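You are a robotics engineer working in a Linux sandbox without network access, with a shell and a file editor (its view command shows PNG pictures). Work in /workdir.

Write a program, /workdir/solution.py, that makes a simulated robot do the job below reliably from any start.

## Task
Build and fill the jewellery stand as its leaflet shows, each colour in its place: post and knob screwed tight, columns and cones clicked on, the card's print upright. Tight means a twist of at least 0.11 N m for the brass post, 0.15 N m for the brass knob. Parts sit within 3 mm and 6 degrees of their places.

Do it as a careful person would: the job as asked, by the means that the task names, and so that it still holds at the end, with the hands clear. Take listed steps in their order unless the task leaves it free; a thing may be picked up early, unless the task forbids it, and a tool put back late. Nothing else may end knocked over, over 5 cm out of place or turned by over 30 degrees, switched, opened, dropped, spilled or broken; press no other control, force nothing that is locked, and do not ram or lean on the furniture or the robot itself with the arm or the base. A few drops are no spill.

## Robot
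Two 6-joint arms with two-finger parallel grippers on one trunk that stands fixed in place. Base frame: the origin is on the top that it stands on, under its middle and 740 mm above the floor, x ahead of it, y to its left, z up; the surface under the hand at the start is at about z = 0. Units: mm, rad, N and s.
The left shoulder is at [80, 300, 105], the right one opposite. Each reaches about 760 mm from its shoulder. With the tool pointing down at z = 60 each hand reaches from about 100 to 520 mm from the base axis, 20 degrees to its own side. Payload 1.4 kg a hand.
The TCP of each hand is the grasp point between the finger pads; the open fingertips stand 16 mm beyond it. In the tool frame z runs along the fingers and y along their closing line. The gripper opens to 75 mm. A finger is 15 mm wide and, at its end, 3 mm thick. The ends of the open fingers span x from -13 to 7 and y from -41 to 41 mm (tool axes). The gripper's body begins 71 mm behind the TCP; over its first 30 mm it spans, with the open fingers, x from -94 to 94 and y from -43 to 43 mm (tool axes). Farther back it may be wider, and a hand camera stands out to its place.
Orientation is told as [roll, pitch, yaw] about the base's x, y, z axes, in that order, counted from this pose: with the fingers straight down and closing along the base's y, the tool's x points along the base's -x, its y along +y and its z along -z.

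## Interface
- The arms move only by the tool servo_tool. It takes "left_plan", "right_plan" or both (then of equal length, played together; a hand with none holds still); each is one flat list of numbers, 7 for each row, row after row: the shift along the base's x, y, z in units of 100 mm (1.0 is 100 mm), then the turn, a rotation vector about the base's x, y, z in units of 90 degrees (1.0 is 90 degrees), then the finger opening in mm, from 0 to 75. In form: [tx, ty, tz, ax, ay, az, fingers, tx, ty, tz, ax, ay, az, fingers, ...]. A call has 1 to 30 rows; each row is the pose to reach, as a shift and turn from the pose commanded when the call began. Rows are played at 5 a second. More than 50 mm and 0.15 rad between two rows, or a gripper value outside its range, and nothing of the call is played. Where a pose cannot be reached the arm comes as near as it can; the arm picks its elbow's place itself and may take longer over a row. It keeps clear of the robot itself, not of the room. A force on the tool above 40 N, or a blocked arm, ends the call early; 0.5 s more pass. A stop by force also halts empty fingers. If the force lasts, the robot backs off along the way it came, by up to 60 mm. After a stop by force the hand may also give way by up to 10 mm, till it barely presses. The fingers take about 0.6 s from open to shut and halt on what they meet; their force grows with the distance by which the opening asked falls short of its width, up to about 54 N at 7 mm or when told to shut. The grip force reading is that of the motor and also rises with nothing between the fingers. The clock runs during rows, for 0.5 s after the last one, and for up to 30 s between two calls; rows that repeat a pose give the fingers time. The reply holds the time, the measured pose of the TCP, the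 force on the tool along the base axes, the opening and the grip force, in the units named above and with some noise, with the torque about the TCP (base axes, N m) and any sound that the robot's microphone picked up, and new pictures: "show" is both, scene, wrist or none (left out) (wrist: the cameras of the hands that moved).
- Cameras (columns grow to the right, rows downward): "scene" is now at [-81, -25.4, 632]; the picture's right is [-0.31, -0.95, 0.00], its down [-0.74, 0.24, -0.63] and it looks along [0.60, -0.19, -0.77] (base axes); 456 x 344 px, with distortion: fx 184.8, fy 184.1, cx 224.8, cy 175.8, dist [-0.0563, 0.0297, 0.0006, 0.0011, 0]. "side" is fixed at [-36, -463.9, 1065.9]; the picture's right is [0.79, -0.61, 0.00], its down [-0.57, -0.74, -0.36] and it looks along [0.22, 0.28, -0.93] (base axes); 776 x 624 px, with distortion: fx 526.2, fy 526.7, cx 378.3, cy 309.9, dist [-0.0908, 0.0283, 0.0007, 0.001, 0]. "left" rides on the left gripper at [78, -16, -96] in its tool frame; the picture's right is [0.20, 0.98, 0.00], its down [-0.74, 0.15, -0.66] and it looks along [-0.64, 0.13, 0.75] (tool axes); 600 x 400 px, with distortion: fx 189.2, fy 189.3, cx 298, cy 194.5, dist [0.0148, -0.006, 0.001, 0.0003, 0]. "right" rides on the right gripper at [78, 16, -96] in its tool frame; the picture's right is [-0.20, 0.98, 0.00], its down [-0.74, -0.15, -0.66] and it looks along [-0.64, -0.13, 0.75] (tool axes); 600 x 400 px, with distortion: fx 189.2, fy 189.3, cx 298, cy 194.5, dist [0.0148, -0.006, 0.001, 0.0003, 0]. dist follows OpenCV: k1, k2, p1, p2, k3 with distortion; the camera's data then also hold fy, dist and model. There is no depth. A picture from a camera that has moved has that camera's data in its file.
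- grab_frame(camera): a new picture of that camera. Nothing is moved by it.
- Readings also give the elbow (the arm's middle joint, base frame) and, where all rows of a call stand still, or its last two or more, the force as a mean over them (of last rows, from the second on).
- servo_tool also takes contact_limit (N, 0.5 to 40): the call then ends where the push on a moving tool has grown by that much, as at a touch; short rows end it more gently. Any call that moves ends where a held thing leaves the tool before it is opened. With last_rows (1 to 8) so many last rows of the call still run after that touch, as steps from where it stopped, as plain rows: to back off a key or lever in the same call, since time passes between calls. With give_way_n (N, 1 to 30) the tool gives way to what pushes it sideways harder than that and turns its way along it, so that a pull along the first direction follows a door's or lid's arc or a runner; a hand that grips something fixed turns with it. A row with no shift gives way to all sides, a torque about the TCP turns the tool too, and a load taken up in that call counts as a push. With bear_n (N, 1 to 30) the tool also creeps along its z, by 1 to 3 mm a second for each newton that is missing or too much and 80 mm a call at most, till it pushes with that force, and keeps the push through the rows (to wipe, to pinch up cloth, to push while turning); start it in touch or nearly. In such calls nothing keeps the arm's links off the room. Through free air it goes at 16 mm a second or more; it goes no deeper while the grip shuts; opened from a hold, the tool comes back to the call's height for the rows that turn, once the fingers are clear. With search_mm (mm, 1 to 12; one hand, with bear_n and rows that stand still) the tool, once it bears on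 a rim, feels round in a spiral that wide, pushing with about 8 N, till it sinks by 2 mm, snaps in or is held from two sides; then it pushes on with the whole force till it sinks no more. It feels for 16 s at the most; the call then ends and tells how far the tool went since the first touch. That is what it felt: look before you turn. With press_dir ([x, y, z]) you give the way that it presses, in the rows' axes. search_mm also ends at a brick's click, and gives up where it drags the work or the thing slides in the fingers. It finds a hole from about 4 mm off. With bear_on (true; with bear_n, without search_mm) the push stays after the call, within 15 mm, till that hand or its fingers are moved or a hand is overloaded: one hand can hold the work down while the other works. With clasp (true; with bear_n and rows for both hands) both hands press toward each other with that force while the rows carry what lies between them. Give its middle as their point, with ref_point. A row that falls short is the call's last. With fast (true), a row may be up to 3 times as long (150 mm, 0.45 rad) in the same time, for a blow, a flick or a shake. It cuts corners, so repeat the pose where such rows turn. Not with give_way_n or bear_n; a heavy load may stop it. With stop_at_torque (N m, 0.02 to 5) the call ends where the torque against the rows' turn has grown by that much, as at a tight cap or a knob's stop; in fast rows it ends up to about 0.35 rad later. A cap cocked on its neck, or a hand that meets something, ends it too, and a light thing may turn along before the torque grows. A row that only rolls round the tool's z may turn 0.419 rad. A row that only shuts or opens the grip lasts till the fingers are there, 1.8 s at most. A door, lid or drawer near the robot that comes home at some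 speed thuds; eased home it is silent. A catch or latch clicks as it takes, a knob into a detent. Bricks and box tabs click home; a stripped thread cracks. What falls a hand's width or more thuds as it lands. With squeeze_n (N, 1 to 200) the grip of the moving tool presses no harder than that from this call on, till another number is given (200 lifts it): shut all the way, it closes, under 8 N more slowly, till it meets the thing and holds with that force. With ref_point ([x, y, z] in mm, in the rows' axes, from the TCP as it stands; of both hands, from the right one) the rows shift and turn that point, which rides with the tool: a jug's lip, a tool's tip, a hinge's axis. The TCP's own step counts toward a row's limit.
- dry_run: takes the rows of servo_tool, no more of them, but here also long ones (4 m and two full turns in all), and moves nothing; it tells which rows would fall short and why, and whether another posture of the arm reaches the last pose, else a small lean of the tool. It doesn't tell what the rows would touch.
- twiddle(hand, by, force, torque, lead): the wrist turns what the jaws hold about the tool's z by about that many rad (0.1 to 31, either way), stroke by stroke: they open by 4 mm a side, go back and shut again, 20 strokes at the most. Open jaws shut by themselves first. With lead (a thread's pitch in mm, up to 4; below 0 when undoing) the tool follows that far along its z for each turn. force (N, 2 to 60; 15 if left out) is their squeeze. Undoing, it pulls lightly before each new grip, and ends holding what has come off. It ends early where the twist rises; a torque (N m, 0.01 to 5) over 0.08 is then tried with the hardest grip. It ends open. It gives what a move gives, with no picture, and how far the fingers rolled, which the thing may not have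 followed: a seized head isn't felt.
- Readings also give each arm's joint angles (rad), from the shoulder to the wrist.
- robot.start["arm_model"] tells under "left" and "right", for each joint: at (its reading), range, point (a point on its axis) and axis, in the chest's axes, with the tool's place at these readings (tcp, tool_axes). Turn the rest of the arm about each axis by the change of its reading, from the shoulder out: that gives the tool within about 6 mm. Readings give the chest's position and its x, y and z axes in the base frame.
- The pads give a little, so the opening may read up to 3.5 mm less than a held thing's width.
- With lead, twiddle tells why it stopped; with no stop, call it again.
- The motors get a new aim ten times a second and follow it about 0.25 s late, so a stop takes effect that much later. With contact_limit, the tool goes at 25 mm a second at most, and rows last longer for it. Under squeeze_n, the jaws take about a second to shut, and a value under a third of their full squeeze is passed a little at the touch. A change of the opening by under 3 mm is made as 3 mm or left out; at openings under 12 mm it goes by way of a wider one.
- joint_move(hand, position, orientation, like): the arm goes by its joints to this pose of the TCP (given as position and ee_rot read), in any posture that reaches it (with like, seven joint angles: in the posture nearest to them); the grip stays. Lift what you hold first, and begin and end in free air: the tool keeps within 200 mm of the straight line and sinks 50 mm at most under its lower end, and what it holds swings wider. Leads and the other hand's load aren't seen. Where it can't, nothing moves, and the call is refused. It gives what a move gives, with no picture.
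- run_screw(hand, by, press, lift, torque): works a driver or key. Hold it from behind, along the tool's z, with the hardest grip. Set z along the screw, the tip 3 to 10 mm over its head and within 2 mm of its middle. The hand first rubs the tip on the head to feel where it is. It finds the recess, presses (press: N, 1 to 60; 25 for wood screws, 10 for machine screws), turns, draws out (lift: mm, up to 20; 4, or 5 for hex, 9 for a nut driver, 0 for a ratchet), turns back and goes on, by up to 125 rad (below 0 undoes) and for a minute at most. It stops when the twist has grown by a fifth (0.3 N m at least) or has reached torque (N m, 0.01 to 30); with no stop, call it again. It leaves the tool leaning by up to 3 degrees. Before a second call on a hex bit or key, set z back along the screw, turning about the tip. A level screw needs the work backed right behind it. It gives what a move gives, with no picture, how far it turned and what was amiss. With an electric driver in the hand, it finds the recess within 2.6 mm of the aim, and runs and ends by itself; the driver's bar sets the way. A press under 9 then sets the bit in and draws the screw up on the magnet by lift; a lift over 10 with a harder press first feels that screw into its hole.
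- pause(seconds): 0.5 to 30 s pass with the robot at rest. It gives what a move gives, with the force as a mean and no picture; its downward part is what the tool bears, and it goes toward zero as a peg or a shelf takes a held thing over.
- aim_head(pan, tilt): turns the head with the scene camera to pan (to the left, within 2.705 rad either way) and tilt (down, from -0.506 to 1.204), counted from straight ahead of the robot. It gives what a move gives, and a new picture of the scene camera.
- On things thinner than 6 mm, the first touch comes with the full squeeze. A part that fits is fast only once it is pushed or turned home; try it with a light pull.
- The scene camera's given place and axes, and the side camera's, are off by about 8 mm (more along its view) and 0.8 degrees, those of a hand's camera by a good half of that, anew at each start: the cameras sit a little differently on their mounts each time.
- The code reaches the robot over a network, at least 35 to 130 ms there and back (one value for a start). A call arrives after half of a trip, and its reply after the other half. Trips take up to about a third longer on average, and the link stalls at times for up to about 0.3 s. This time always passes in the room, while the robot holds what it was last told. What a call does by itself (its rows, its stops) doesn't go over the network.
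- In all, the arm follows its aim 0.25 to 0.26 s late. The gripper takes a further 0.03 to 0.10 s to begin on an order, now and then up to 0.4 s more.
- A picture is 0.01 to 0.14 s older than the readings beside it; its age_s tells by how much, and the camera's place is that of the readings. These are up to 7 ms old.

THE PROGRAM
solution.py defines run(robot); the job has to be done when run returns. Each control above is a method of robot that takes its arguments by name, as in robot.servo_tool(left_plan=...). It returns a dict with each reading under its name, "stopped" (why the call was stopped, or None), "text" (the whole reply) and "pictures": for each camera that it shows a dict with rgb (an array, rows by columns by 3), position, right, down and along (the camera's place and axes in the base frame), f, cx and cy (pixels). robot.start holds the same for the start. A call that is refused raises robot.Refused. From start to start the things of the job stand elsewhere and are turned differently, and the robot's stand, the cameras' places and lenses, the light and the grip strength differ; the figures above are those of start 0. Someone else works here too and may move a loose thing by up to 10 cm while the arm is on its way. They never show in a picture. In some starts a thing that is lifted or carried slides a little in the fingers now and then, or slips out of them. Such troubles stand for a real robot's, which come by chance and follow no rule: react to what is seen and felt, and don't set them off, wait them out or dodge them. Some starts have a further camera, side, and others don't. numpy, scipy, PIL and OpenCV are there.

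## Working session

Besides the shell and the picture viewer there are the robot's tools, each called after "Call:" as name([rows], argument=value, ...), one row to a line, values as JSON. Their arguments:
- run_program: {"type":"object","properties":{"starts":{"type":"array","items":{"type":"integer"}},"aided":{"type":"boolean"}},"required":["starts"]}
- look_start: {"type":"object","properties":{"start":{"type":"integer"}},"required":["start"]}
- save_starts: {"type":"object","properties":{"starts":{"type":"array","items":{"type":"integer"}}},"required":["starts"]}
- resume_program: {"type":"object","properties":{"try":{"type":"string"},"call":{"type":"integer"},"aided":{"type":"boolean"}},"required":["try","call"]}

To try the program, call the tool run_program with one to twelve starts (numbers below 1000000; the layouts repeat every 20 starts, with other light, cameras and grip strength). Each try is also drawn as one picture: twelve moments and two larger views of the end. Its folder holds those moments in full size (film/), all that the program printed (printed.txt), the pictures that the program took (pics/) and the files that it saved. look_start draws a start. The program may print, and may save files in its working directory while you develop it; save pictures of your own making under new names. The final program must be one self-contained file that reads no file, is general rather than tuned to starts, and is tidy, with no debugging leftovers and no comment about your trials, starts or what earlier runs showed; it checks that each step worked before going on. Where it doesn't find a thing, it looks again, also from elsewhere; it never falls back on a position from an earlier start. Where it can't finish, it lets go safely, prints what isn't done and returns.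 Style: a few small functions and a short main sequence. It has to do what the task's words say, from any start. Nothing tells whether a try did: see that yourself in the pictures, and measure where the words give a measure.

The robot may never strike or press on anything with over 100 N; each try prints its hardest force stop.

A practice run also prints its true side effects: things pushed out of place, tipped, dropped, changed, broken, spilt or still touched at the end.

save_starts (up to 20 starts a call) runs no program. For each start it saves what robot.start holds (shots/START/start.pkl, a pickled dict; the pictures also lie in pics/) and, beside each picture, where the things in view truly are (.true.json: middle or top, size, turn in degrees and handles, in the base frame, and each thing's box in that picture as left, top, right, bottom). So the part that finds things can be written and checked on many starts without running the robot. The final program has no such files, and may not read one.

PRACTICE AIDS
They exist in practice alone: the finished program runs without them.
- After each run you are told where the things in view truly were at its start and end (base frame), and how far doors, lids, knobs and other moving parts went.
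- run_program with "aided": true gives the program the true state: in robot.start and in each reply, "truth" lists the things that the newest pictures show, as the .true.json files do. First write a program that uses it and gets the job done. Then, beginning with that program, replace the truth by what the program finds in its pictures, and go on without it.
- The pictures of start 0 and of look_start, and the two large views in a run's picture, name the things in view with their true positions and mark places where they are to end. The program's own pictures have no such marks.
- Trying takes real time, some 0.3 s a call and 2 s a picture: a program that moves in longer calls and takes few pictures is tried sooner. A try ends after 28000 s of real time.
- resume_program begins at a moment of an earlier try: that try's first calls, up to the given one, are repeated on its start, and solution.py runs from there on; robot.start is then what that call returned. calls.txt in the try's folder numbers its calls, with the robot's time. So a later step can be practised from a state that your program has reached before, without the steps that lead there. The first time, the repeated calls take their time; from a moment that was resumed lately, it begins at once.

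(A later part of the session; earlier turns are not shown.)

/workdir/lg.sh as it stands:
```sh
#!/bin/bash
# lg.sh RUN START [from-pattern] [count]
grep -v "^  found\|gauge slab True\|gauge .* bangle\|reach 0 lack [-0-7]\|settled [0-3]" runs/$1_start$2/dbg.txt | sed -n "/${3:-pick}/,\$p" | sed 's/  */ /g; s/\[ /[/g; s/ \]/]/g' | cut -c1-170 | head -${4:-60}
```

Call:
run_program(starts=[24,34,30,35,36,33,22,25,28,31], aided=true)

```text
start 24: the program ran to its end; ended at 1899 s after 1363 calls; force stops 0; side effects: none; picture: runs/020_start24/film.png
truly, at the start (base frame, mm): marble base middle [330.0, -241.0, 19.0], turned -80.0 degrees; red bangle middle [486.0, 3.0, 8.0], turned -159.0 degrees; yellow bangle middle [179.0, -26.0, 8.0], turned 177.0 degrees; green bangle middle [350.0, 104.0, 8.0], turned -176.0 degrees; blue bangle middle [252.0, 96.0, 8.0], turned 179.0 degrees; white bangle middle [459.0, 130.0, 8.0], turned 163.0 degrees; purple bangle middle [356.0, -15.0, 8.0], turned 174.0 degrees; gold ring middle [388.0, 233.0, 5.0], turned 164.0 degrees; pink ring middle [328.0, 220.0, 5.0], turned -176.0 degrees; teal ring middle [169.0, 173.0, 5.0], turned -145.0 degrees; trinket dish middle [315.0, -521.0, 8.0], turned 159.0 degrees; price card middle [281.0, -639.0, 31.0], turned -110.0 degrees; bangle column middle [450.0, -445.0, 41.0], turned -90.0 degrees; bangle column middle [431.0, -581.0, 41.0], turned -67.0 degrees; ring cone middle [134.0, -326.0, 22.0], turned -74.0 degrees; ring cone middle [282.0, -435.0, 22.0], turned -91.0 degrees
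truly, at the end (base frame, mm): marble base middle [330.0, -241.0, 19.0], turned -80.0 degrees; red bangle middle [346.0, -137.0, 26.0], turned 140.0 degrees; yellow bangle middle [347.0, -136.0, 42.0], turned 178.0 degrees; green bangle middle [347.0, -139.0, 58.0], turned 124.0 degrees; blue bangle middle [380.0, -333.0, 26.0], turned 89.0 degrees; white bangle middle [379.0, -334.0, 42.0], turned 13.0 degrees; purple bangle middle [382.0, -334.0, 58.0], turned 99.0 degrees; gold ring middle [262.0, -142.0, 35.0], turned 91.0 degrees; pink ring middle [272.0, -196.0, 35.0], turned 126.0 degrees; teal ring middle [281.0, -250.0, 35.0], turned 94.0 degrees; trinket dish middle [369.0, -235.0, 116.0], turned -119.0 degrees; price card middle [292.0, -344.0, 41.0], turned -80.0 degrees; bangle column middle [348.0, -137.0, 59.0], turned -18.0 degrees; bangle column middle [381.0, -334.0, 59.0], turned 68.0 degrees; ring cone middle [262.0, -141.0, 40.0], turned -44.0 degrees; ring cone middle [272.0, -196.0, 40.0], turned 57.0 degrees

start 34: the program ran to its end; ended at 1789 s after 1094 calls; force stops 0; side effects: none; picture: runs/020_start34/film.png
truly, at the start (base frame, mm): marble base middle [302.0, -236.0, 19.0], turned -88.0 degrees; red bangle middle [464.0, -4.0, 8.0], turned 179.0 degrees; yellow bangle middle [191.0, -17.0, 8.0], turned -159.0 degrees; green bangle middle [352.0, 95.0, 8.0], turned -170.0 degrees; blue bangle middle [132.0, 103.0, 8.0], turned 163.0 degrees; white bangle middle [467.0, 138.0, 8.0], turned 156.0 degrees; purple bangle middle [341.0, -23.0, 8.0], turned 167.0 degrees; gold ring middle [206.0, 130.0, 5.0], turned -160.0 degrees; pink ring middle [326.0, 192.0, 5.0], turned 158.0 degrees; teal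 ring middle [255.0, 194.0, 5.0], turned 165.0 degrees; trinket dish middle [376.0, -543.0, 8.0], turned 173.0 degrees; price card middle [211.0, -629.0, 31.0], turned -110.0 degrees; bangle column middle [448.0, -422.0, 41.0], turned -66.0 degrees; bangle column middle [476.0, -561.0, 41.0], turned -80.0 degrees; ring cone middle [135.0, -336.0, 22.0], turned -105.0 degrees; ring cone middle [199.0, -425.0, 22.0], turned -99.0 degrees
truly, at the end (base frame, mm): marble base middle [302.0, -236.0, 19.0], turned -88.0 degrees; red bangle middle [334.0, -135.0, 26.0], turned -167.0 degrees; yellow bangle middle [335.0, -133.0, 42.0], turned -159.0 degrees; green bangle middle [334.0, -135.0, 58.0], turned 129.0 degrees; blue bangle middle [337.0, -333.0, 26.0], turned 57.0 degrees; white bangle middle [341.0, -335.0, 42.0], turned -8.0 degrees; purple bangle middle [340.0, -334.0, 58.0], turned 77.0 degrees; gold ring middle [251.0, -127.0, 35.0], turned 140.0 degrees; pink ring middle [252.0, -183.0, 35.0], turned 38.0 degrees; teal ring middle [254.0, -236.0, 35.0], turned 121.0 degrees; trinket dish middle [342.0, -235.0, 116.0], turned -157.0 degrees; price card middle [250.0, -333.0, 41.0], turned -88.0 degrees; bangle column middle [340.0, -334.0, 59.0], turned -112.0 degrees; bangle column middle [334.0, -135.0, 59.0], turned -18.0 degrees; ring cone middle [251.0, -182.0, 40.0], turned 75.0 degrees; ring cone middle [249.0, -127.0, 40.0], turned 21.0 degrees

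start 30: the program ran to its end; ended at 3220 s after 2427 calls; force stops 1, the hardest at 40 N; side effects: none; picture: runs/020_start30/film.png
truly, at the start (base frame, mm): marble base middle [296.0, -236.0, 19.0], turned -86.0 degrees; red bangle middle [450.0, -35.0, 8.0], turned -176.0 degrees; yellow bangle middle [129.0, -128.0, 8.0], turned -171.0 degrees; green bangle middle [339.0, 106.0, 8.0], turned -171.0 degrees; blue bangle middle [180.0, 87.0, 8.0], turned 157.0 degrees; white bangle middle [505.0, 83.0, 8.0], turned 178.0 degrees; purple bangle middle [287.0, -26.0, 8.0], turned -173.0 degrees; gold ring middle [388.0, 232.0, 5.0], turned 176.0 degrees; pink ring middle [422.0, 92.0, 5.0], turned 157.0 degrees; teal ring middle [182.0, 193.0, 5.0], turned -169.0 degrees; trinket dish middle [215.0, -522.0, 8.0], turned -175.0 degrees; price card middle [208.0, -640.0, 31.0], turned -80.0 degrees; bangle column middle [439.0, -426.0, 41.0], turned -88.0 degrees; bangle column middle [491.0, -517.0, 41.0], turned -80.0 degrees; ring cone middle [116.0, -368.0, 22.0], turned -126.0 degrees; ring cone middle [291.0, -456.0, 22.0], turned -81.0 degrees
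truly, at the end (base frame, mm): marble base middle [296.0, -236.0, 19.0], turned -86.0 degrees; red bangle middle [322.0, -134.0, 26.0], turned -101.0 degrees; yellow bangle middle [70.0, -186.0, 8.0], turned -171.0 degrees; green bangle middle [323.0, -136.0, 42.0], turned 144.0 degrees; blue bangle middle [336.0, -333.0, 26.0], turned 51.0 degrees; white bangle middle [339.0, -334.0, 42.0], turned 28.0 degrees; purple bangle middle [339.0, -334.0, 58.0], turned 96.0 degrees; gold ring middle [388.0, 232.0, 5.0], turned 176.0 degrees; pink ring middle [422.0, 92.0, 5.0], turned 157.0 degrees; teal ring middle [182.0, 193.0, 5.0], turned -169.0 degrees; trinket dish middle [335.0, -234.0, 116.0], turned -100.0 degrees; price card middle [208.0, -641.0, 31.0], turned -80.0 degrees; bangle column middle [324.0, -134.0, 59.0], turned 3.0 degrees; bangle column middle [337.0, -334.0, 59.0], turned 24.0 degrees; ring cone middle [116.0, -368.0, 22.0], turned -126.0 degrees; ring cone middle [242.0, -185.0, 40.0], turned 38.0 degrees

start 35: the program ran to its end; ended at 1595 s after 1044 calls; force stops 0; side effects: none; picture: runs/020_start35/film.png
truly, at the start (base frame, mm): marble base middle [292.0, -240.0, 19.0], turned -81.0 degrees; red bangle middle [444.0, -18.0, 8.0], turned 175.0 degrees; yellow bangle middle [174.0, -16.0, 8.0], turned 173.0 degrees; green bangle middle [351.0, 112.0, 8.0], turned 175.0 degrees; blue bangle middle [118.0, 91.0, 8.0], turned -157.0 degrees; white bangle middle [539.0, 95.0, 8.0], turned 173.0 degrees; purple bangle middle [291.0, -3.0, 8.0], turned 169.0 degrees; gold ring middle [304.0, 195.0, 5.0], turned 172.0 degrees; pink ring middle [498.0, 170.0, 5.0], turned 146.0 degrees; teal ring middle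 [253.0, 238.0, 5.0], turned 160.0 degrees; trinket dish middle [316.0, -514.0, 8.0], turned -174.0 degrees; price card middle [229.0, -635.0, 31.0], turned -92.0 degrees; bangle column middle [430.0, -447.0, 41.0], turned -88.0 degrees; bangle column middle [420.0, -585.0, 41.0], turned -113.0 degrees; ring cone middle [139.0, -343.0, 22.0], turned -101.0 degrees; ring cone middle [306.0, -440.0, 22.0], turned -64.0 degrees
truly, at the end (base frame, mm): marble base middle [292.0, -240.0, 19.0], turned -81.0 degrees; red bangle middle [311.0, -137.0, 26.0], turned -125.0 degrees; yellow bangle middle [312.0, -134.0, 42.0], turned 173.0 degrees; green bangle middle [312.0, -135.0, 58.0], turned 115.0 degrees; blue bangle middle [339.0, -331.0, 26.0], turned 98.0 degrees; white bangle middle [341.0, -334.0, 42.0], turned 24.0 degrees; purple bangle middle [341.0, -333.0, 58.0], turned 94.0 degrees; gold ring middle [227.0, -139.0, 35.0], turned 111.0 degrees; pink ring middle [235.0, -193.0, 35.0], turned 88.0 degrees; teal ring middle [244.0, -247.0, 35.0], turned 101.0 degrees; trinket dish middle [331.0, -234.0, 116.0], turned -114.0 degrees; price card middle [252.0, -341.0, 41.0], turned -82.0 degrees; bangle column middle [312.0, -136.0, 59.0], turned 2.0 degrees; bangle column middle [341.0, -333.0, 59.0], turned -6.0 degrees; ring cone middle [242.0, -247.0, 40.0], turned 79.0 degrees; ring cone middle [234.0, -193.0, 40.0], turned 71.0 degrees

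start 36: the program ran to its end; ended at 1561 s after 984 calls; force stops 0; side effects: none; picture: runs/020_start36/film.png
truly, at the start (base frame, mm): marble base middle [309.0, -233.0, 19.0], turned -78.0 degrees; red bangle middle [447.0, 0.0, 8.0], turned 152.0 degrees; yellow bangle middle [205.0, -14.0, 8.0], turned 177.0 degrees; green bangle middle [336.0, 127.0, 8.0], turned 180.0 degrees; blue bangle middle [229.0, 107.0, 8.0], turned -159.0 degrees; white bangle middle [565.0, 19.0, 8.0], turned 177.0 degrees; purple bangle middle [345.0, -4.0, 8.0], turned 171.0 degrees; gold ring middle [414.0, 133.0, 5.0], turned 164.0 degrees; pink ring middle [427.0, 192.0, 5.0], turned 178.0 degrees; teal ring middle [233.0, 189.0, 5.0], turned -178.0 degrees; trinket dish middle [288.0, -515.0, 8.0], turned 149.0 degrees; price card middle [326.0, -661.0, 31.0], turned -95.0 degrees; bangle column middle [467.0, -407.0, 41.0], turned -91.0 degrees; bangle column middle [422.0, -536.0, 41.0], turned -112.0 degrees; ring cone middle [145.0, -334.0, 22.0], turned -69.0 degrees; ring cone middle [293.0, -433.0, 22.0], turned -106.0 degrees
truly, at the end (base frame, mm): marble base middle [309.0, -233.0, 19.0], turned -78.0 degrees; red bangle middle [322.0, -129.0, 26.0], turned 167.0 degrees; yellow bangle middle [322.0, -127.0, 42.0], turned 177.0 degrees; green bangle middle [323.0, -130.0, 58.0], turned 105.0 degrees; blue bangle middle [362.0, -323.0, 26.0], turned 111.0 degrees; white bangle middle [365.0, -323.0, 42.0], turned 89.0 degrees; purple bangle middle [363.0, -323.0, 58.0], turned 95.0 degrees; gold ring middle [237.0, -138.0, 35.0], turned 89.0 degrees; pink ring middle [249.0, -191.0, 35.0], turned 57.0 degrees; teal ring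 middle [261.0, -244.0, 35.0], turned 139.0 degrees; trinket dish middle [349.0, -226.0, 116.0], turned -152.0 degrees; price card middle [275.0, -338.0, 41.0], turned -78.0 degrees; bangle column middle [364.0, -324.0, 59.0], turned -107.0 degrees; bangle column middle [323.0, -128.0, 59.0], turned -22.0 degrees; ring cone middle [260.0, -244.0, 40.0], turned -99.0 degrees; ring cone middle [249.0, -190.0, 40.0], turned 29.0 degrees

start 33: the program ran to its end; ended at 1691 s after 1048 calls; force stops 0; side effects: none; picture: runs/020_start33/film.png
truly, at the start (base frame, mm): marble base middle [259.0, -238.0, 19.0], turned -81.0 degrees; red bangle middle [449.0, -44.0, 8.0], turned -172.0 degrees; yellow bangle middle [239.0, -9.0, 8.0], turned -171.0 degrees; green bangle middle [347.0, 117.0, 8.0], turned -171.0 degrees; blue bangle middle [133.0, 70.0, 8.0], turned 174.0 degrees; white bangle middle [483.0, 70.0, 8.0], turned 169.0 degrees; purple bangle middle [355.0, -3.0, 8.0], turned 178.0 degrees; gold ring middle [216.0, 126.0, 5.0], turned 169.0 degrees; pink ring middle [419.0, 155.0, 5.0], turned 154.0 degrees; teal ring middle [296.0, 234.0, 5.0], turned -168.0 degrees; trinket dish middle [288.0, -507.0, 8.0], turned -179.0 degrees; price card middle [321.0, -648.0, 31.0], turned -76.0 degrees; bangle column middle [441.0, -365.0, 41.0], turned -110.0 degrees; bangle column middle [463.0, -468.0, 41.0], turned -93.0 degrees; ring cone middle [179.0, -460.0, 22.0], turned -105.0 degrees; ring cone middle [311.0, -433.0, 22.0], turned -100.0 degrees
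truly, at the end (base frame, mm): marble base middle [259.0, -238.0, 19.0], turned -81.0 degrees; red bangle middle [277.0, -136.0, 26.0], turned -112.0 degrees; yellow bangle middle [280.0, -132.0, 42.0], turned -171.0 degrees; green bangle middle [278.0, -136.0, 58.0], turned 129.0 degrees; blue bangle middle [307.0, -330.0, 26.0], turned 69.0 degrees; white bangle middle [309.0, -331.0, 42.0], turned 34.0 degrees; purple bangle middle [309.0, -331.0, 58.0], turned 103.0 degrees; gold ring middle [194.0, -138.0, 35.0], turned 124.0 degrees; pink ring middle [201.0, -192.0, 35.0], turned 108.0 degrees; teal ring middle [209.0, -245.0, 35.0], turned 131.0 degrees; trinket dish middle [298.0, -232.0, 116.0], turned -118.0 degrees; price card middle [219.0, -339.0, 41.0], turned -82.0 degrees; bangle column middle [279.0, -133.0, 59.0], turned -36.0 degrees; bangle column middle [309.0, -331.0, 59.0], turned -93.0 degrees; ring cone middle [193.0, -136.0, 40.0], turned 29.0 degrees; ring cone middle [201.0, -191.0, 40.0], turned 20.0 degrees

start 22: the program ran to its end; ended at 2400 s after 1046 calls; force stops 3, the hardest at 40 N; side effects: none; picture: runs/020_start22/film.png
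truly, at the start (base frame, mm): marble base middle [328.0, -236.0, 19.0], turned -73.0 degrees; red bangle middle [496.0, 6.0, 8.0], turned 174.0 degrees; yellow bangle middle [207.0, 5.0, 8.0], turned -163.0 degrees; green bangle middle [359.0, 114.0, 8.0], turned -180.0 degrees; blue bangle middle [212.0, 112.0, 8.0], turned 175.0 degrees; white bangle middle [463.0, 116.0, 8.0], turned -159.0 degrees; purple bangle middle [318.0, 5.0, 8.0], turned -166.0 degrees; gold ring middle [297.0, 196.0, 5.0], turned -169.0 degrees; pink ring middle [390.0, 234.0, 5.0], turned -171.0 degrees; teal ring middle [210.0, 230.0, 5.0], turned 180.0 degrees; trinket dish middle [349.0, -510.0, 8.0], turned -162.0 degrees; price card middle [182.0, -661.0, 31.0], turned -53.0 degrees; bangle column middle [438.0, -447.0, 41.0], turned -86.0 degrees; bangle column middle [446.0, -546.0, 41.0], turned -116.0 degrees; ring cone middle [218.0, -448.0, 22.0], turned -101.0 degrees; ring cone middle [305.0, -435.0, 22.0], turned -90.0 degrees
truly, at the end (base frame, mm): marble base middle [328.0, -236.0, 19.0], turned -73.0 degrees; red bangle middle [332.0, -129.0, 26.0], turned 54.0 degrees; yellow bangle middle [334.0, -129.0, 42.0], turned 167.0 degrees; green bangle middle [330.0, -131.0, 58.0], turned 76.0 degrees; blue bangle middle [388.0, -321.0, 26.0], turned 130.0 degrees; white bangle middle [392.0, -322.0, 42.0], turned 67.0 degrees; purple bangle middle [389.0, -322.0, 58.0], turned 150.0 degrees; gold ring middle [249.0, -146.0, 35.0], turned 111.0 degrees; pink ring middle [266.0, -198.0, 35.0], turned 72.0 degrees; teal ring middle [280.0, -251.0, 35.0], turned 15.0 degrees; trinket dish middle [384.0, -485.0, 8.0], turned 169.0 degrees; price card middle [303.0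, -343.0, 41.0], turned -74.0 degrees; bangle column middle [390.0, -322.0, 59.0], turned -66.0 degrees; bangle column middle [332.0, -131.0, 59.0], turned -56.0 degrees; ring cone middle [248.0, -146.0, 40.0], turned 34.0 degrees; ring cone middle [264.0, -198.0, 40.0], turned 0.0 degrees

start 25: the program ran to its end; ended at 1643 s after 1007 calls; force stops 0; side effects: none; picture: runs/020_start25/film.png
truly, at the start (base frame, mm): marble base middle [311.0, -228.0, 19.0], turned -74.0 degrees; red bangle middle [464.0, 9.0, 8.0], turned -178.0 degrees; yellow bangle middle [106.0, -114.0, 8.0], turned 160.0 degrees; green bangle middle [347.0, 111.0, 8.0], turned 175.0 degrees; blue bangle middle [221.0, 7.0, 8.0], turned -145.0 degrees; white bangle middle [466.0, 122.0, 8.0], turned 174.0 degrees; purple bangle middle [346.0, 6.0, 8.0], turned -165.0 degrees; gold ring middle [283.0, 198.0, 5.0], turned 154.0 degrees; pink ring middle [244.0, 138.0, 5.0], turned -151.0 degrees; teal ring middle [179.0, 117.0, 5.0], turned 175.0 degrees; trinket dish middle [355.0, -535.0, 8.0], turned 141.0 degrees; price card middle [262.0, -669.0, 31.0], turned -96.0 degrees; bangle column middle [477.0, -446.0, 41.0], turned -114.0 degrees; bangle column middle [513.0, -529.0, 41.0], turned -69.0 degrees; ring cone middle [191.0, -436.0, 22.0], turned -60.0 degrees; ring cone middle [274.0, -440.0, 22.0], turned -87.0 degrees
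truly, at the end (base frame, mm): marble base middle [311.0, -228.0, 19.0], turned -74.0 degrees; red bangle middle [318.0, -121.0, 26.0], turned 121.0 degrees; yellow bangle middle [317.0, -122.0, 42.0], turned 162.0 degrees; green bangle middle [317.0, -122.0, 58.0], turned 130.0 degrees; blue bangle middle [370.0, -314.0, 26.0], turned 141.0 degrees; white bangle middle [371.0, -316.0, 42.0], turned 24.0 degrees; purple bangle middle [371.0, -314.0, 58.0], turned 120.0 degrees; gold ring middle [233.0, -135.0, 35.0], turned 109.0 degrees; pink ring middle [249.0, -188.0, 35.0], turned 150.0 degrees; teal ring middle [264.0, -242.0, 35.0], turned 26.0 degrees; trinket dish middle [349.0, -218.0, 116.0], turned -159.0 degrees; price card middle [283.0, -334.0, 41.0], turned -75.0 degrees; bangle column middle [318.0, -122.0, 59.0], turned 6.0 degrees; bangle column middle [371.0, -315.0, 59.0], turned 51.0 degrees; ring cone middle [233.0, -136.0, 40.0], turned 74.0 degrees; ring cone middle [263.0, -242.0, 40.0], turned 47.0 degrees

start 28: the program ran to its end; ended at 1531 s after 982 calls; force stops 0; side effects: none; picture: runs/020_start28/film.png
truly, at the start (base frame, mm): marble base middle [301.0, -236.0, 19.0], turned -85.0 degrees; red bangle middle [460.0, -107.0, 8.0], turned -178.0 degrees; yellow bangle middle [175.0, 10.0, 8.0], turned 171.0 degrees; green bangle middle [351.0, 122.0, 8.0], turned -168.0 degrees; blue bangle middle [231.0, 104.0, 8.0], turned 177.0 degrees; white bangle middle [512.0, 29.0, 8.0], turned 174.0 degrees; purple bangle middle [312.0, 6.0, 8.0], turned 173.0 degrees; gold ring middle [432.0, 131.0, 5.0], turned -141.0 degrees; pink ring middle [344.0, 237.0, 5.0], turned -161.0 degrees; teal ring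 middle [227.0, 220.0, 5.0], turned -167.0 degrees; trinket dish middle [364.0, -531.0, 8.0], turned 173.0 degrees; price card middle [298.0, -638.0, 31.0], turned -105.0 degrees; bangle column middle [451.0, -464.0, 41.0], turned -79.0 degrees; bangle column middle [458.0, -576.0, 41.0], turned -81.0 degrees; ring cone middle [279.0, -486.0, 22.0], turned -118.0 degrees; ring cone middle [226.0, -472.0, 22.0], turned -101.0 degrees
truly, at the end (base frame, mm): marble base middle [301.0, -236.0, 19.0], turned -85.0 degrees; red bangle middle [326.0, -134.0, 26.0], turned -103.0 degrees; yellow bangle middle [327.0, -132.0, 42.0], turned 156.0 degrees; green bangle middle [327.0, -135.0, 58.0], turned 117.0 degrees; blue bangle middle [345.0, -332.0, 26.0], turned 72.0 degrees; white bangle middle [346.0, -333.0, 42.0], turned 39.0 degrees; purple bangle middle [345.0, -332.0, 58.0], turned 84.0 degrees; gold ring middle [241.0, -131.0, 35.0], turned 144.0 degrees; pink ring middle [247.0, -185.0, 35.0], turned 140.0 degrees; teal ring middle [253.0, -240.0, 35.0], turned 133.0 degrees; trinket dish middle [340.0, -233.0, 116.0], turned -142.0 degrees; price card middle [254.0, -335.0, 41.0], turned -85.0 degrees; bangle column middle [327.0, -133.0, 59.0], turned -4.0 degrees; bangle column middle [344.0, -333.0, 59.0], turned 23.0 degrees; ring cone middle [251.0, -240.0, 40.0], turned 16.0 degrees; ring cone middle [242.0, -131.0, 40.0], turned -10.0 degrees

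start 31: the program ran to its end; ended at 1612 s after 987 calls; force stops 0; side effects: none; picture: runs/020_start31/film.png
truly, at the start (base frame, mm): marble base middle [333.0, -231.0, 19.0], turned -92.0 degrees; red bangle middle [450.0, -4.0, 8.0], turned 176.0 degrees; yellow bangle middle [143.0, 7.0, 8.0], turned -173.0 degrees; green bangle middle [346.0, 111.0, 8.0], turned 168.0 degrees; blue bangle middle [206.0, 122.0, 8.0], turned -178.0 degrees; white bangle middle [454.0, 138.0, 8.0], turned 169.0 degrees; purple bangle middle [342.0, -19.0, 8.0], turned 168.0 degrees; gold ring middle [421.0, 209.0, 5.0], turned 161.0 degrees; pink ring middle [349.0, 191.0, 5.0], turned 158.0 degrees; teal ring middle [184.0, 225.0, 5.0], turned -150.0 degrees; trinket dish middle [328.0, -524.0, 8.0], turned -163.0 degrees; price card middle [266.0, -663.0, 31.0], turned -104.0 degrees; bangle column middle [446.0, -440.0, 41.0], turned -84.0 degrees; bangle column middle [458.0, -543.0, 41.0], turned -109.0 degrees; ring cone middle [169.0, -301.0, 22.0], turned -76.0 degrees; ring cone middle [322.0, -419.0, 22.0], turned -87.0 degrees
truly, at the end (base frame, mm): marble base middle [334.0, -231.0, 19.0], turned -92.0 degrees; red bangle middle [373.0, -134.0, 26.0], turned -169.0 degrees; yellow bangle middle [371.0, -131.0, 42.0], turned 158.0 degrees; green bangle middle [372.0, -132.0, 58.0], turned 107.0 degrees; blue bangle middle [363.0, -330.0, 26.0], turned 62.0 degrees; white bangle middle [365.0, -332.0, 42.0], turned -10.0 degrees; purple bangle middle [366.0, -332.0, 58.0], turned 78.0 degrees; gold ring middle [286.0, -121.0, 35.0], turned 87.0 degrees; pink ring middle [286.0, -175.0, 35.0], turned 55.0 degrees; teal ring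 middle [285.0, -229.0, 35.0], turned 151.0 degrees; trinket dish middle [373.0, -233.0, 116.0], turned -104.0 degrees; price card middle [276.0, -324.0, 41.0], turned -92.0 degrees; bangle column middle [372.0, -132.0, 59.0], turned -24.0 degrees; bangle column middle [365.0, -332.0, 59.0], turned 11.0 degrees; ring cone middle [285.0, -174.0, 40.0], turned 75.0 degrees; ring cone middle [287.0, -120.0, 40.0], turned -12.0 degrees
```

```bash
cd /workdir; grep "TROUBLE\|FAILED\|CRASH\|DROPPED\|SLID\|END" runs/020_start*/dbg.txt | sed 's/runs.020_//; s/.dbg.txt//' | cut -c1-190
```

```text
start22:TROUBLE Trouble('stopped in row 5 (right hand): the held thing left the tool; the commanded pose is now the measured one') t102
start22:DROPPED post [ 238.6 -624.7  138.2]
start22:TROUBLE Trouble('stopped in row 6 (left hand): the force on the tool passed its limit at 40 N (the readings are from after the stop); the commanded pose is now the measured one') t37
start22:TROUBLE Trouble('stopped in row 5 (left hand): the force on the tool passed its limit at 40 N (the readings are from after the stop); the commanded pose is now the measured one') t38
start22:TROUBLE Trouble('stopped in row 8 (left hand): the force on the tool passed its limit at 40 N (the readings are from after the stop); the commanded pose is now the measured one') t11
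start22:FAILED post stopped in row 8 (left hand): the force on the tool passed its limit at 40 N (the readings are from after the stop); the commanded pose is now the measured one
start22:TROUBLE Trouble('the column is not where it was') t1255
start22:TROUBLE Trouble('the arm fell short') t1390
start22:END ['post'] t2400 cpu 1154
start24:TROUBLE Trouble('the dish is not where it was') t306
start24:  held [78] [127] [ 0.6 -0.2  0.9  0.9 22.  -0.4] SLID [158] [ 5.1 -0.2 20.2  0.6 15.6 -0.3] w 48.1
start24:TROUBLE Trouble('the blue bangle is not on its place') t964
start24:TROUBLE Trouble('the green bangle is not on its place') t1287
start24:TROUBLE Trouble('the arm fell short') t1423
start24:END [] t1898 cpu 125
start25:TROUBLE Trouble('the red bangle is not on its place') t853
start25:TROUBLE Trouble('the yellow bangle is not on its place') t970
start25:END [] t1643 cpu 112
start28:TROUBLE Trouble('the column is not where it was') t642
start28:END [] t1531 cpu 108
start30:TROUBLE Trouble('stopped in row 5 (right hand): the held thing left the tool; the commanded pose is now the measured one') t100
start30:DROPPED post [ 355.1 -530.2  192.6]
start30:TROUBLE Trouble('the post is not to be found') t1145
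start30:  held [140] [228] [ -0.2  -0.1   7.  -15.2  -0.8   1.7] SLID [197] [  1.9  -1.1   5.9 -43.3 -26.7   3.4] w 67.2
start30:TROUBLE Trouble('the blue bangle is not on its place') t2082
start30:TROUBLE Trouble('the yellow bangle is not where it was') t2142
start30:TROUBLE Trouble('the yellow bangle is not to be found') t2293
start30:TROUBLE Trouble('stopped in row 12 (left hand): the arm was blocked; the commanded pose is now the measured one') t2374
start30:TROUBLE Trouble('stopped in row 13 (left hand): the force on the tool passed its limit at 40 N (the readings are from after the stop); the commanded pose is now the measured one') t2
start30:FAILED yellow bangle stopped in row 13 (left hand): the force on the tool passed its limit at 40 N (the readings are from after the stop); the commanded pose is now the measured one
start30:TROUBLE Trouble('the green bangle is not on its place') t2604
start30:TROUBLE Trouble('the green bangle is not on its place') t2659
start30:TROUBLE Trouble('the green bangle is not on its place') t2716
start30:TROUBLE Trouble('the green bangle is not on its place') t2779
start30:FAILED green bangle the green bangle is not on its place
start30:TROUBLE Trouble('the purple bangle is not to be found') t2954
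start30:TROUBLE Trouble('the arm finds no way') t3125
start30:TROUBLE Trouble('the arm finds no way') t3150
start30:TROUBLE Trouble('the arm finds no way') t3175
start30:TROUBLE Trouble('the arm finds no way') t3200
start30:FAILED cone the arm finds no way
start30:END ['yellow bangle', 'green bangle', 'cone'] t3220 cpu 1167
start31:TROUBLE Trouble('the cone is not where it was') t1269
start31:END [] t1612 cpu 104
start33:END [] t1691 cpu 112
start34:TROUBLE Trouble('stopped in row 7 (right hand): the held thing left the tool; the commanded pose is now the measured one') t668
start34:DROPPED column [ 499.1 -465.1  240.6]
start34:TROUBLE Trouble('the yellow bangle is not on its place') t992
start34:TROUBLE Trouble('the green bangle is not where it was') t1161
start34:END [] t1789 cpu 144
start35:TROUBLE Trouble('the column is not where it was') t602
start35:  held [65] [97] [ -1.1  -0.6  -0.1   5.3 -33.3  -0.1] SLID [75] [-2.9 -1.   5.5 -3.7 45.7  2.4] w 67.8
start35:TROUBLE Trouble('the blue bangle is not on its place') t802
start35:END [] t1595 cpu 107
start36:TROUBLE Trouble('the white bangle is not where it was') t860
start36:TROUBLE Trouble('the white bangle is not where it was') t919
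start36:END [] t1561 cpu 133
```

```bash
cd /workdir; ./lg.sh 020 22 "^pick" 75 | cut -c1-230
```

```text
pick post right [241. -627.9 6.7] tilt 0.01 cost 0.0 t90
 sight holder [78 142 106] [209 173 138] [-0.2 1.3 0.6 -5. 0.1 7.8]
 sight holder [86 137 106] [211 175 138] [-1.1 0.2 0.6 -2.8 0.3 -1.]
 down [-0.3 -0.8 -0.2] t97 F[2.5, -4.6, 2.5] M[0.0, 0.07, 0.03] w49.9 f0 
 shut t99 F[2.5, -5.6, 1.4] M[0.01, 0.04, 0.03] w20.7 f60 
 STOP t101 F[-0.6, 0.2, -0.4] M[0.0, 0.05, 0.03] w0.0 f46 stopped in row 5 (right hand): the held thing left the tool; the commanded pose is now the measured one
TROUBLE Trouble('stopped in row 5 (right hand): the held thing left the tool; the commanded pose is now the measured one') t102
DROPPED post [238.6 -624.7 138.2]
 STOP t375 F[4.9, 0.7, 2.9] M[0.01, 0.04, 0.03] w74.9 f0 stops so far: 1, the hardest at 40 N stopped in row 6 (left hand): the force on the tool passed its limit at 40 N
TROUBLE Trouble('stopped in row 6 (left hand): the force on the tool passed its limit at 40 N (the readings are from after the stop); the commanded pose is now the measur
 STOP t380 F[8.2, 1.2, 0.9] M[0.11, -0.01, -0.04] w74.9 f0 stops so far: 2, the hardest at 40 N stopped in row 5 (left hand): the force on the tool passed its limit at 40
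TROUBLE Trouble('stopped in row 5 (left hand): the force on the tool passed its limit at 40 N (the readings are from after the stop); the commanded pose is now the measur
 STOP t1195 F[7.0, 1.5, 1.6] M[-0.06, 0.0, 0.08] w74.9 f0 stops so far: 3, the hardest at 40 N stopped in row 8 (left hand): the force on the tool passed its limit at 40 
TROUBLE Trouble('stopped in row 8 (left hand): the force on the tool passed its limit at 40 N (the readings are from after the stop); the commanded pose is now the measur
FAILED post stopped in row 8 (left hand): the force on the tool passed its limit at 40 N (the readings are from after the stop); the commanded pose is now the measured on
pick column right [454.1 -549.8 1.8] tilt 0.01 cost 0.9 t1203
 sight column [195] [219] [-0.8 1.7 0.7 1.8 -0.2 0.7]
 sight column [201] [221] [-0.1 0.1 0.7 -2.3 1.6 -0.2]
 settled 4 [1.6 -1.5 0.5] [-8.2 -30. 30. -30. 5.5 19.1]
 down [-1.3 -0.8 -0.2] t1216 F[5.5, -4.4, 0.4] M[0.08, 0.03, 0.06] w74.9 f0 stops so far: 3, the hardest at 40 N
 shut t1217 F[4.3, -3.3, 0.2] M[0.02, 0.0, 0.09] w48.8 f60 stops so far: 3, the hardest at 40 N
 held [131] [131] [0.3 -0.3 -0.2 -5.7 -0.8 1.4] [131] [0.3 -0.3 -0.3 -5.4 -2.7 1.3] w 48.8
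put column t1220
 held [131] [133] [0.4 -0.2 0. -1.8 -5.9 0.3] [130] [0.6 -0.2 -0.1 -1.3 -8.9 0.2] w 48.8
 held [130] [133] [0.5 -0.2 -0. -2.2 -6.5 0.4] [130] [0.7 -0.2 -0.2 -1.8 -10.3 0.3] w 48.8
 settled 4 [1.7 0.6 1.] [-6.5 -30. 30. -30. 12.8 27.1]
 sink 18.0 19.2 [3.1, 2.3, 1.2]
 sink 15.0 13.9 [-1.6, 0.5, 1.5]
 sink 12.0 12.5 [3.0, 1.7, 1.2]
 sink 9.0 10.1 [3.1, 1.5, 0.4]
 sink 6.0 8.4 [3.4, 1.0, 1.7]
 sink 3.0 5.9 [2.6, 0.9, 1.1]
 sink 0.0 2.3 [2.3, 2.4, 0.7]
 sink -3.0 2.3 [0.0, 0.4, 6.9]
 peck (0, 0) at [0.1 0.5 2.3] depth 17.7 t1240 F[0.0, 0.4, 6.9] M[-0.04, -0.06, -0.03] w48.8 f60 stops so far: 3, the hardest at 40 N
 held [133] [133] [0.4 -0.3 0. -1.6 -8.7 0.2] [132] [0.5 -0.2 -0.1 -1.3 -11.8 0.2] w 48.8
 engaged [0.1 0.1 1.7]
 press 15 [0.7 -0.9 1.] t1242 F[-0.2, 1.0, 14.0] M[0.02, -0.05, 0.05] w48.8 f60 stops so far: 3, the hardest at 40 N
 press 21 [-0.3 -1.2 -0.3] t1244 F[0.3, 0.8, 20.4] M[0.01, -0.33, -0.01] w48.8 f60 heard: snap stops so far: 3, the hardest at 40 N
 placed column [205] [219] [-0.1 -0.3 1. 6.9 0.6 -0.]
pick column right [447.6 -449.9 1.] tilt 0.01 cost 0.0 t1252
 sight column [20] [219] [-12.1 26.5 -5. 1.1 -0.8 0.7]
TROUBLE Trouble('the column is not where it was') t1255
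pick column right [436.5 -537.7 0.3] tilt 0.01 cost 0.6 t1264
 sight column [203] [219] [-2.3 -0.7 0.3 -1.1 1.3 -0.5]
 sight column [190] [219] [-0.6 -0.4 0.7 0.1 -2. 0.1]
 settled 4 [1.5 -2. 0.8] [-7.2 -30. 30. -30. 4.5 22.4]
 down [-1.7 -0.7 0.1] t1277 F[5.4, -4.3, 0.4] M[-0.03, 0.11, 0.05] w74.5 f0 stops so far: 3, the hardest at 40 N
 shut t1279 F[4.5, -3.1, 0.5] M[0.01, 0.01, 0.02] w48.8 f60 stops so far: 3, the hardest at 40 N
 held [129] [129] [-0. -0.2 0.6 8.5 -4.8 -1.8] [129] [-0.1 -0.2 0.7 8.4 -4. -1.8] w 48.8
put column t1282
 held [121] [128] [-0. -0.3 0. 4.7 2. -1.3] [121] [-0.1 -0.3 0.1 4.6 2.7 -1.3] w 48.8
 held [115] [128] [-0. -0.4 -0.1 1.7 2.6 -0.7] [114] [-0.1 -0.4 -0. 1.4 3.8 -0.7] w 48.8
 settled 4 [0.8 -0.7 -1.7] [-5.8 -30. 30. -29.5 1. 23.7]
 sink 18.0 18.1 [4.0, 0.1, 0.7]
 sink 15.0 16.8 [3.9, -0.3, 0.6]
 sink 12.0 13.3 [3.5, -0.7, 1.5]
 sink 9.0 10.9 [3.6, 1.2, 0.6]
 sink 6.0 8.2 [3.6, 0.8, 0.6]
 sink 3.0 3.1 [0.0, 1.0, 2.5]
 sink 0.0 2.6 [3.9, -1.4, 3.3]
 sink -3.0 2.4 [0.4, 0.1, 7.0]
 peck (0, 0) at [-0.5 0.8 2.4] depth 17.6 t1301 F[0.4, 0.1, 7.0] M[0.13, 0.11, -0.01] w48.8 f60 stops so far: 3, the hardest at 40 N
 held [108] [127] [-0.3 -0.4 -0.2 -0.3 11. -0.4] [109] [-0.5 -0.4 -0.1 -0.8 14.5 -0.3] w 48.8
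 engaged [-0.5 -0.2 2.7]
 press 15 [-0.3 0.2 2.2] t1303 F[1.0, -0.7, 15.7] M[0.05, 0.04, 0.06] w48.8 f60 stops so far: 3, the hardest at 40 N
 press 21 [-0.7 0.6 0.8] t1305 F[0.5, -0.1, 19.7] M[0.2, 0.02, 0.05] w48.8 f60 heard: snap stops so far: 3, the hardest at 40 N
 placed column [216] [217] [-0. -0.4 1.2 -2.1 0.2 -0.]
pick red bangle left [512. 15.7 -2.6] tilt 0.00 cost 0.9 t1315
 sight red bangle [187] [219] [-4.7 -1.6 4.6 -5.1 -8.1 -2.]
 sight red bangle [197] [237] [0.4 0.1 0.2 -3.1 -6.1 -0.1]
 sink 15.8 15.5 [1.1, -0.3, 2.1]
 sink 12.8 14.1 [-0.2, 0.8, 0.8]
 sink 9.8 14.2 [0.8, 0.6, 2.3]
 sink 6.8 10.2 [1.1, -1.3, 0.7]
```

View /workdir/runs/020_start22/film.png

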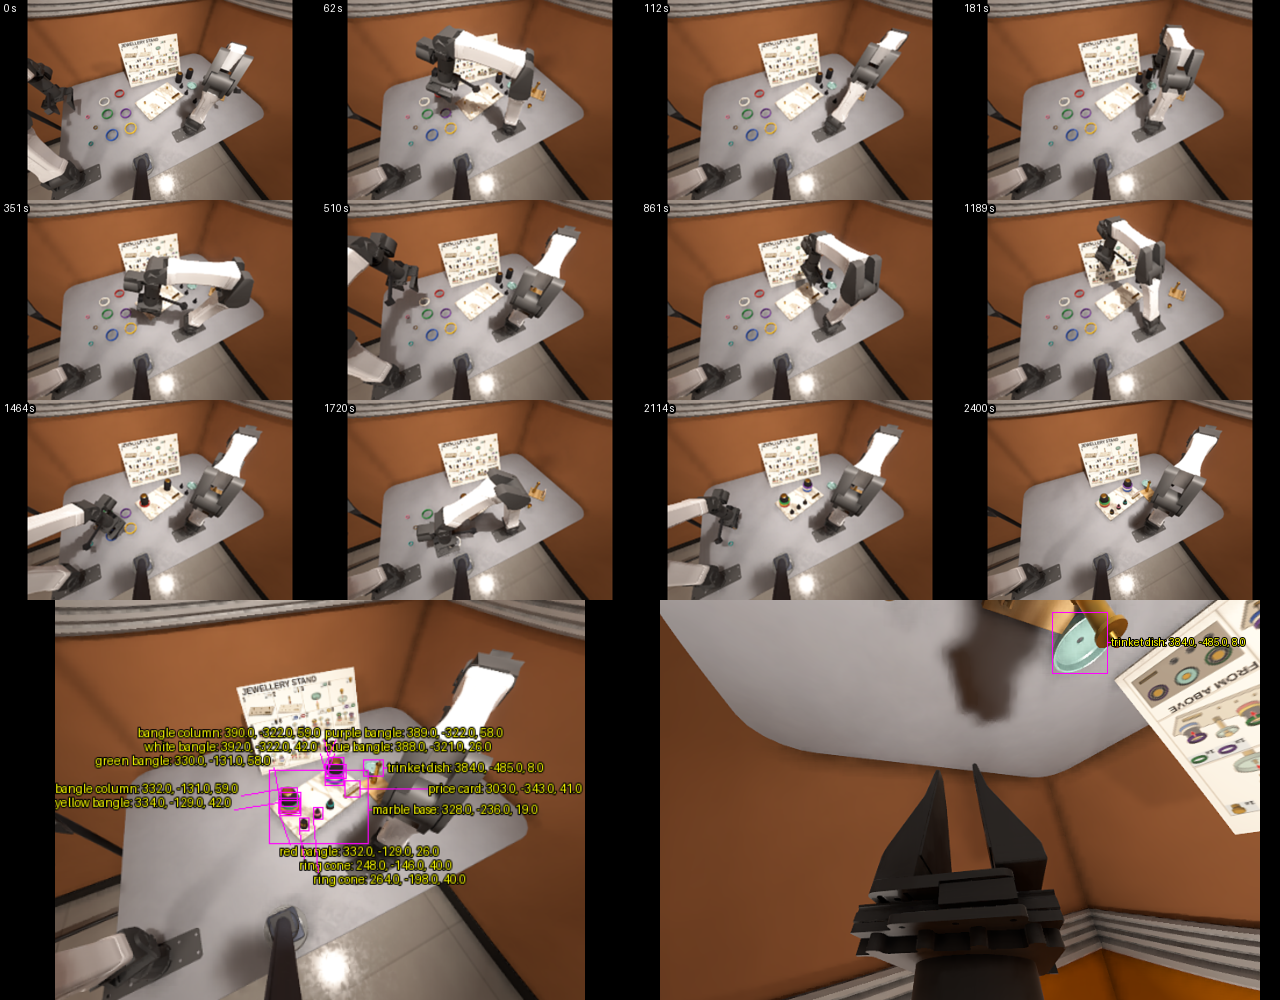

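```bash
cd /workdir; grep -n "settled" runs/020_start22/dbg.txt | awk 'NR<8 || NR%14==0' | cut -c1-120; sed -n '/^DROPPED/,/^FAILED/p' runs/020_start22/dbg.txt | cut -c1-150 | grep -v "gauge slab" | head -40;  ./lg.sh 020 22 "^pick card" 22 | cut -c1-200
```

```text
84:  settled 1 [-0.3 -0.3 -0.1] [-2.5 -8.3  2.1 -5.3 -0.  -1.3]
85:  settled 0 [-0.6 -0.6  0.3] [-2.5 -8.3  2.1 -5.3 -0.  -1.3]
207:  settled 4 [ 1.6 -1.5  0.5] [ -8.2 -30.   30.  -30.    5.5  19.1]
208:  settled 0 [ 0.6 -1.3  0.5] [ -8.2 -30.   30.  -30.    5.5  19.1]
218:  settled 4 [1.7 0.6 1. ] [ -6.5 -30.   30.  -30.   12.8  27.1]
249:  settled 4 [ 1.5 -2.   0.8] [ -7.2 -30.   30.  -30.    4.5  22.4]
250:  settled 1 [ 1.2 -1.4  0.3] [ -6.3 -30.   30.  -30.    4.5  25.4]
360:  settled 1 [-0.3  0.7 -1.4] [-0.6 -2.8  1.3 -5.9 -0.4  0.7]
534:  settled 2 [-0.6 -0.4  0.2] [ 1.5 -3.1  0.8 -5.7  1.3  1.6]
697:  settled 0 [0.2 0.1 0.4] [ 0.9  5.5 -2.2 -6.8  5.5  0.6]
842:  settled 1 [ 0.2 -0.4  0.1] [ 3.2 -0.7 -2.  -6.3  1.2 -0.2]
DROPPED post [ 238.6 -624.7  138.2]
  reach 0 lack 1 [ 251.4 -273.1  196.1] yaw 0.23 lean 0.30 top 194
  reach 0 lack 0 [ 204.9 -598.   166.2] yaw -1.07 lean 0.15 top 165
  reach 0 lack 0 [ 141.5 -597.4  166.2] yaw -1.25 lean 0.15 top 165
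  reach 0 lack 0 [ 267.7 -570.5  204. ] yaw -0.87 lean 0.28 top 202
  reach 0 lack 0 [ 133.6 -436.5  166.2] yaw -0.97 lean 0.15 top 165
  found post [ 273.  -685.9    9.9] [(25, 0.94, 88, 0), (19, 0.92, 91, 93)]
  reach 0 lack 0 [ 268.7 -725.4  114. ] yaw -0.98 lean 0.28 top 112
  reach 0 lack 0 [ 282.2 -709.5  114. ] yaw -1.78 lean 0.28 top 112
  reach 0 lack 0 [ 297.  -454.7  166.2] yaw -0.52 lean 0.15 top 165
  found post [ 240.2 -621.5    3.2] [(19, 0.64, 60, 0)]
  reach 0 lack 0 [ 244.7 -685.6  101.2] yaw -0.41 lean 0.15 top 107
  reach 0 lack 0 [ 224.6 -671.5  101.2] yaw -1.81 lean 0.15 top 106
  reach 0 lack 0 [ 384.7 -558.8  218. ] yaw -0.63 lean 0.41 top 215
  reach 0 lack 0 [ 434.1 -450.7  179. ] yaw -0.34 lean 0.28 top 177
  reach 0 lack 0 [ 169.6 -297.   129.9] yaw 0.18 lean 0.02 top 130
  found post [ 255.2 -652.5   -2. ] [(28, 0.68, 0, 0), (9, 0.62, 66, 29), (9, 0.6, 91, 85), (9, 0.58, 91, 30), (7, 0.61, 101, 81), (6, 0.58, 107, 89)]
  reach 0 lack 0 [ 222.1 -657.7  164. ] yaw -0.36 lean 0.28 top 162
  reach 0 lack 0 [ 238.  -648.2  151.2] yaw -1.46 lean 0.15 top 150
  reach 0 lack 0 [ 301.4 -299.5  166.2] yaw 0.07 lean 0.15 top 165
  reach 0 lack 0 [ 418.7 -300.8  204. ] yaw 0.04 lean 0.28 top 202
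  reach 0 lack 0 [ 165.4 -143.   166.2] yaw 1.07 lean 0.15 top 165
  reach 0 lack 0 [ 317.2 -136.8  166.2] yaw 0.62 lean 0.15 top 165
  found post [461.5 404.8   9.7] [(4, 0.58, 88, 0)]
  reach 0 lack 0 [ 200.5 -518.8  215. ] yaw -1.00 lean 0.50 top 211
  reach 0 lack 0 [510.9 414.4  75.7] yaw 0.90 lean 0.15 top 77
  STOP t375 F[4.9, 0.7, 2.9] M[0.01, 0.04, 0.03] w74.9 f0 stops so far: 1, the hardest at 40 N stopped in row 6 (left hand): the force on the tool pas
TROUBLE Trouble('stopped in row 6 (left hand): the force on the tool passed its limit at 40 N (the readings are from after the stop); the commanded po
  reach 0 lack 0 [510.9 414.4  75.7] yaw 0.90 lean 0.15 top 77
  STOP t380 F[8.2, 1.2, 0.9] M[0.11, -0.01, -0.04] w74.9 f0 stops so far: 2, the hardest at 40 N stopped in row 5 (left hand): the force on the tool p
TROUBLE Trouble('stopped in row 5 (left hand): the force on the tool passed its limit at 40 N (the readings are from after the stop); the commanded po
  reach 0 lack 0 [510.9 414.4  75.7] yaw 0.90 lean 0.15 top 77
  reach 0 lack 0 [502.5 414.9 113.8] yaw -0.50 lean 0.28 top 115
  reach 0 lack 0 [424.3 249.4 203.8] yaw -0.18 lean 0.28 top 205
  reach 0 lack 0 [295.4 247.2 190.7] yaw -0.28 lean 0.15 top 192
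  reach 0 lack 0 [158.5 245.6 140.7] yaw -0.63 lean 0.15 top 141
  found post [ 278.7 -250.5   49.8] [(4, 0.61, 103, 0), (2, 0.8, 77, 93), (2, 0.66, 113, 13), (2, 0.56, 78, 90)]
  reach 0 lack 0 [308.4 376.8 215. ] yaw 0.30 lean 0.50 top 216
  reach 0 lack 0 [ 317.8 -301.7  101.2] yaw 0.71 lean 0.15 top 106
  reach 0 lack 0 [ 296.5 -319.4  101.2] yaw -0.69 lean 0.15 top 106
pick card right [187.9 -663.3 11.6] tilt 0.04 cost 0.6 t2362
 sight holder [118 121] [252 138] [-0.3 0.1 0.1 5.9 -11.7 -12.5]
 sight holder [137 118] [254 138] [0.1 -0.1 -0.8 3.5 -8.8 -0.3]
 down [-0.3 -1.3 -2.6] t2368 F[0.6, 0.2, 2.5] M[0.07, -0.03, -0.03] w23.8 f0 stops so far: 3, the hardest at 40 N
 shut t2370 F[1.1, 1.9, 2.6] M[0.01, -0.04, -0.07] w2.0 f60 stops so far: 3, the hardest at 40 N
 held [65] [69] [0.9 -0.3 -0.3 -1.4 14.2 -3.4] [65] [1.4 -0.2 -1.4 -1.4 15.9 -2.1] w 2.0
put card t2372
 held [46] [48] [1.4 -0.2 0. -0.7 10. -2.] [45] [2.4 -0.1 -1.5 -1.8 -5.5 -1.1] w 2.0
 held [52] [55] [1.3 -0.3 0. 0.3 9.5 -3.7] [52] [1.8 -0.1 -1.2 -0.1 5.7 -2.8] w 2.0
 sink 8.0 8.3 [-0.9, 0.7, 0.8]
 sink 5.0 5.5 [-0.6, -0.6, 2.8]
 sink 2.0 3.7 [-0.6, -1.2, 2.7]
 sink -1.0 0.1 [0.3, -0.2, 1.9]
 sink -4.0 -2.1 [0.6, -0.3, 4.6]
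 sink -7.0 -2.1 [1.1, 1.5, 5.8]
 peck (0, 0) at [-0.1 -0.2 -2.1] depth 12.1 t2387 F[1.1, 1.5, 5.8] M[0.14, 0.1, 0.03] w2.0 f60 stops so far: 3, the hardest at 40 N
 held [19] [19] [0.9 -0.4 -0.2 0.3 2.9 -6.4] [21] [2.5 -0.1 -0.5 -0.2 2.8 -1.9] w 2.0
 engaged [0.6 -0.2 -1.8]
 rails 1.6492629 0.056431558
END ['post'] t2400 cpu 1154
```

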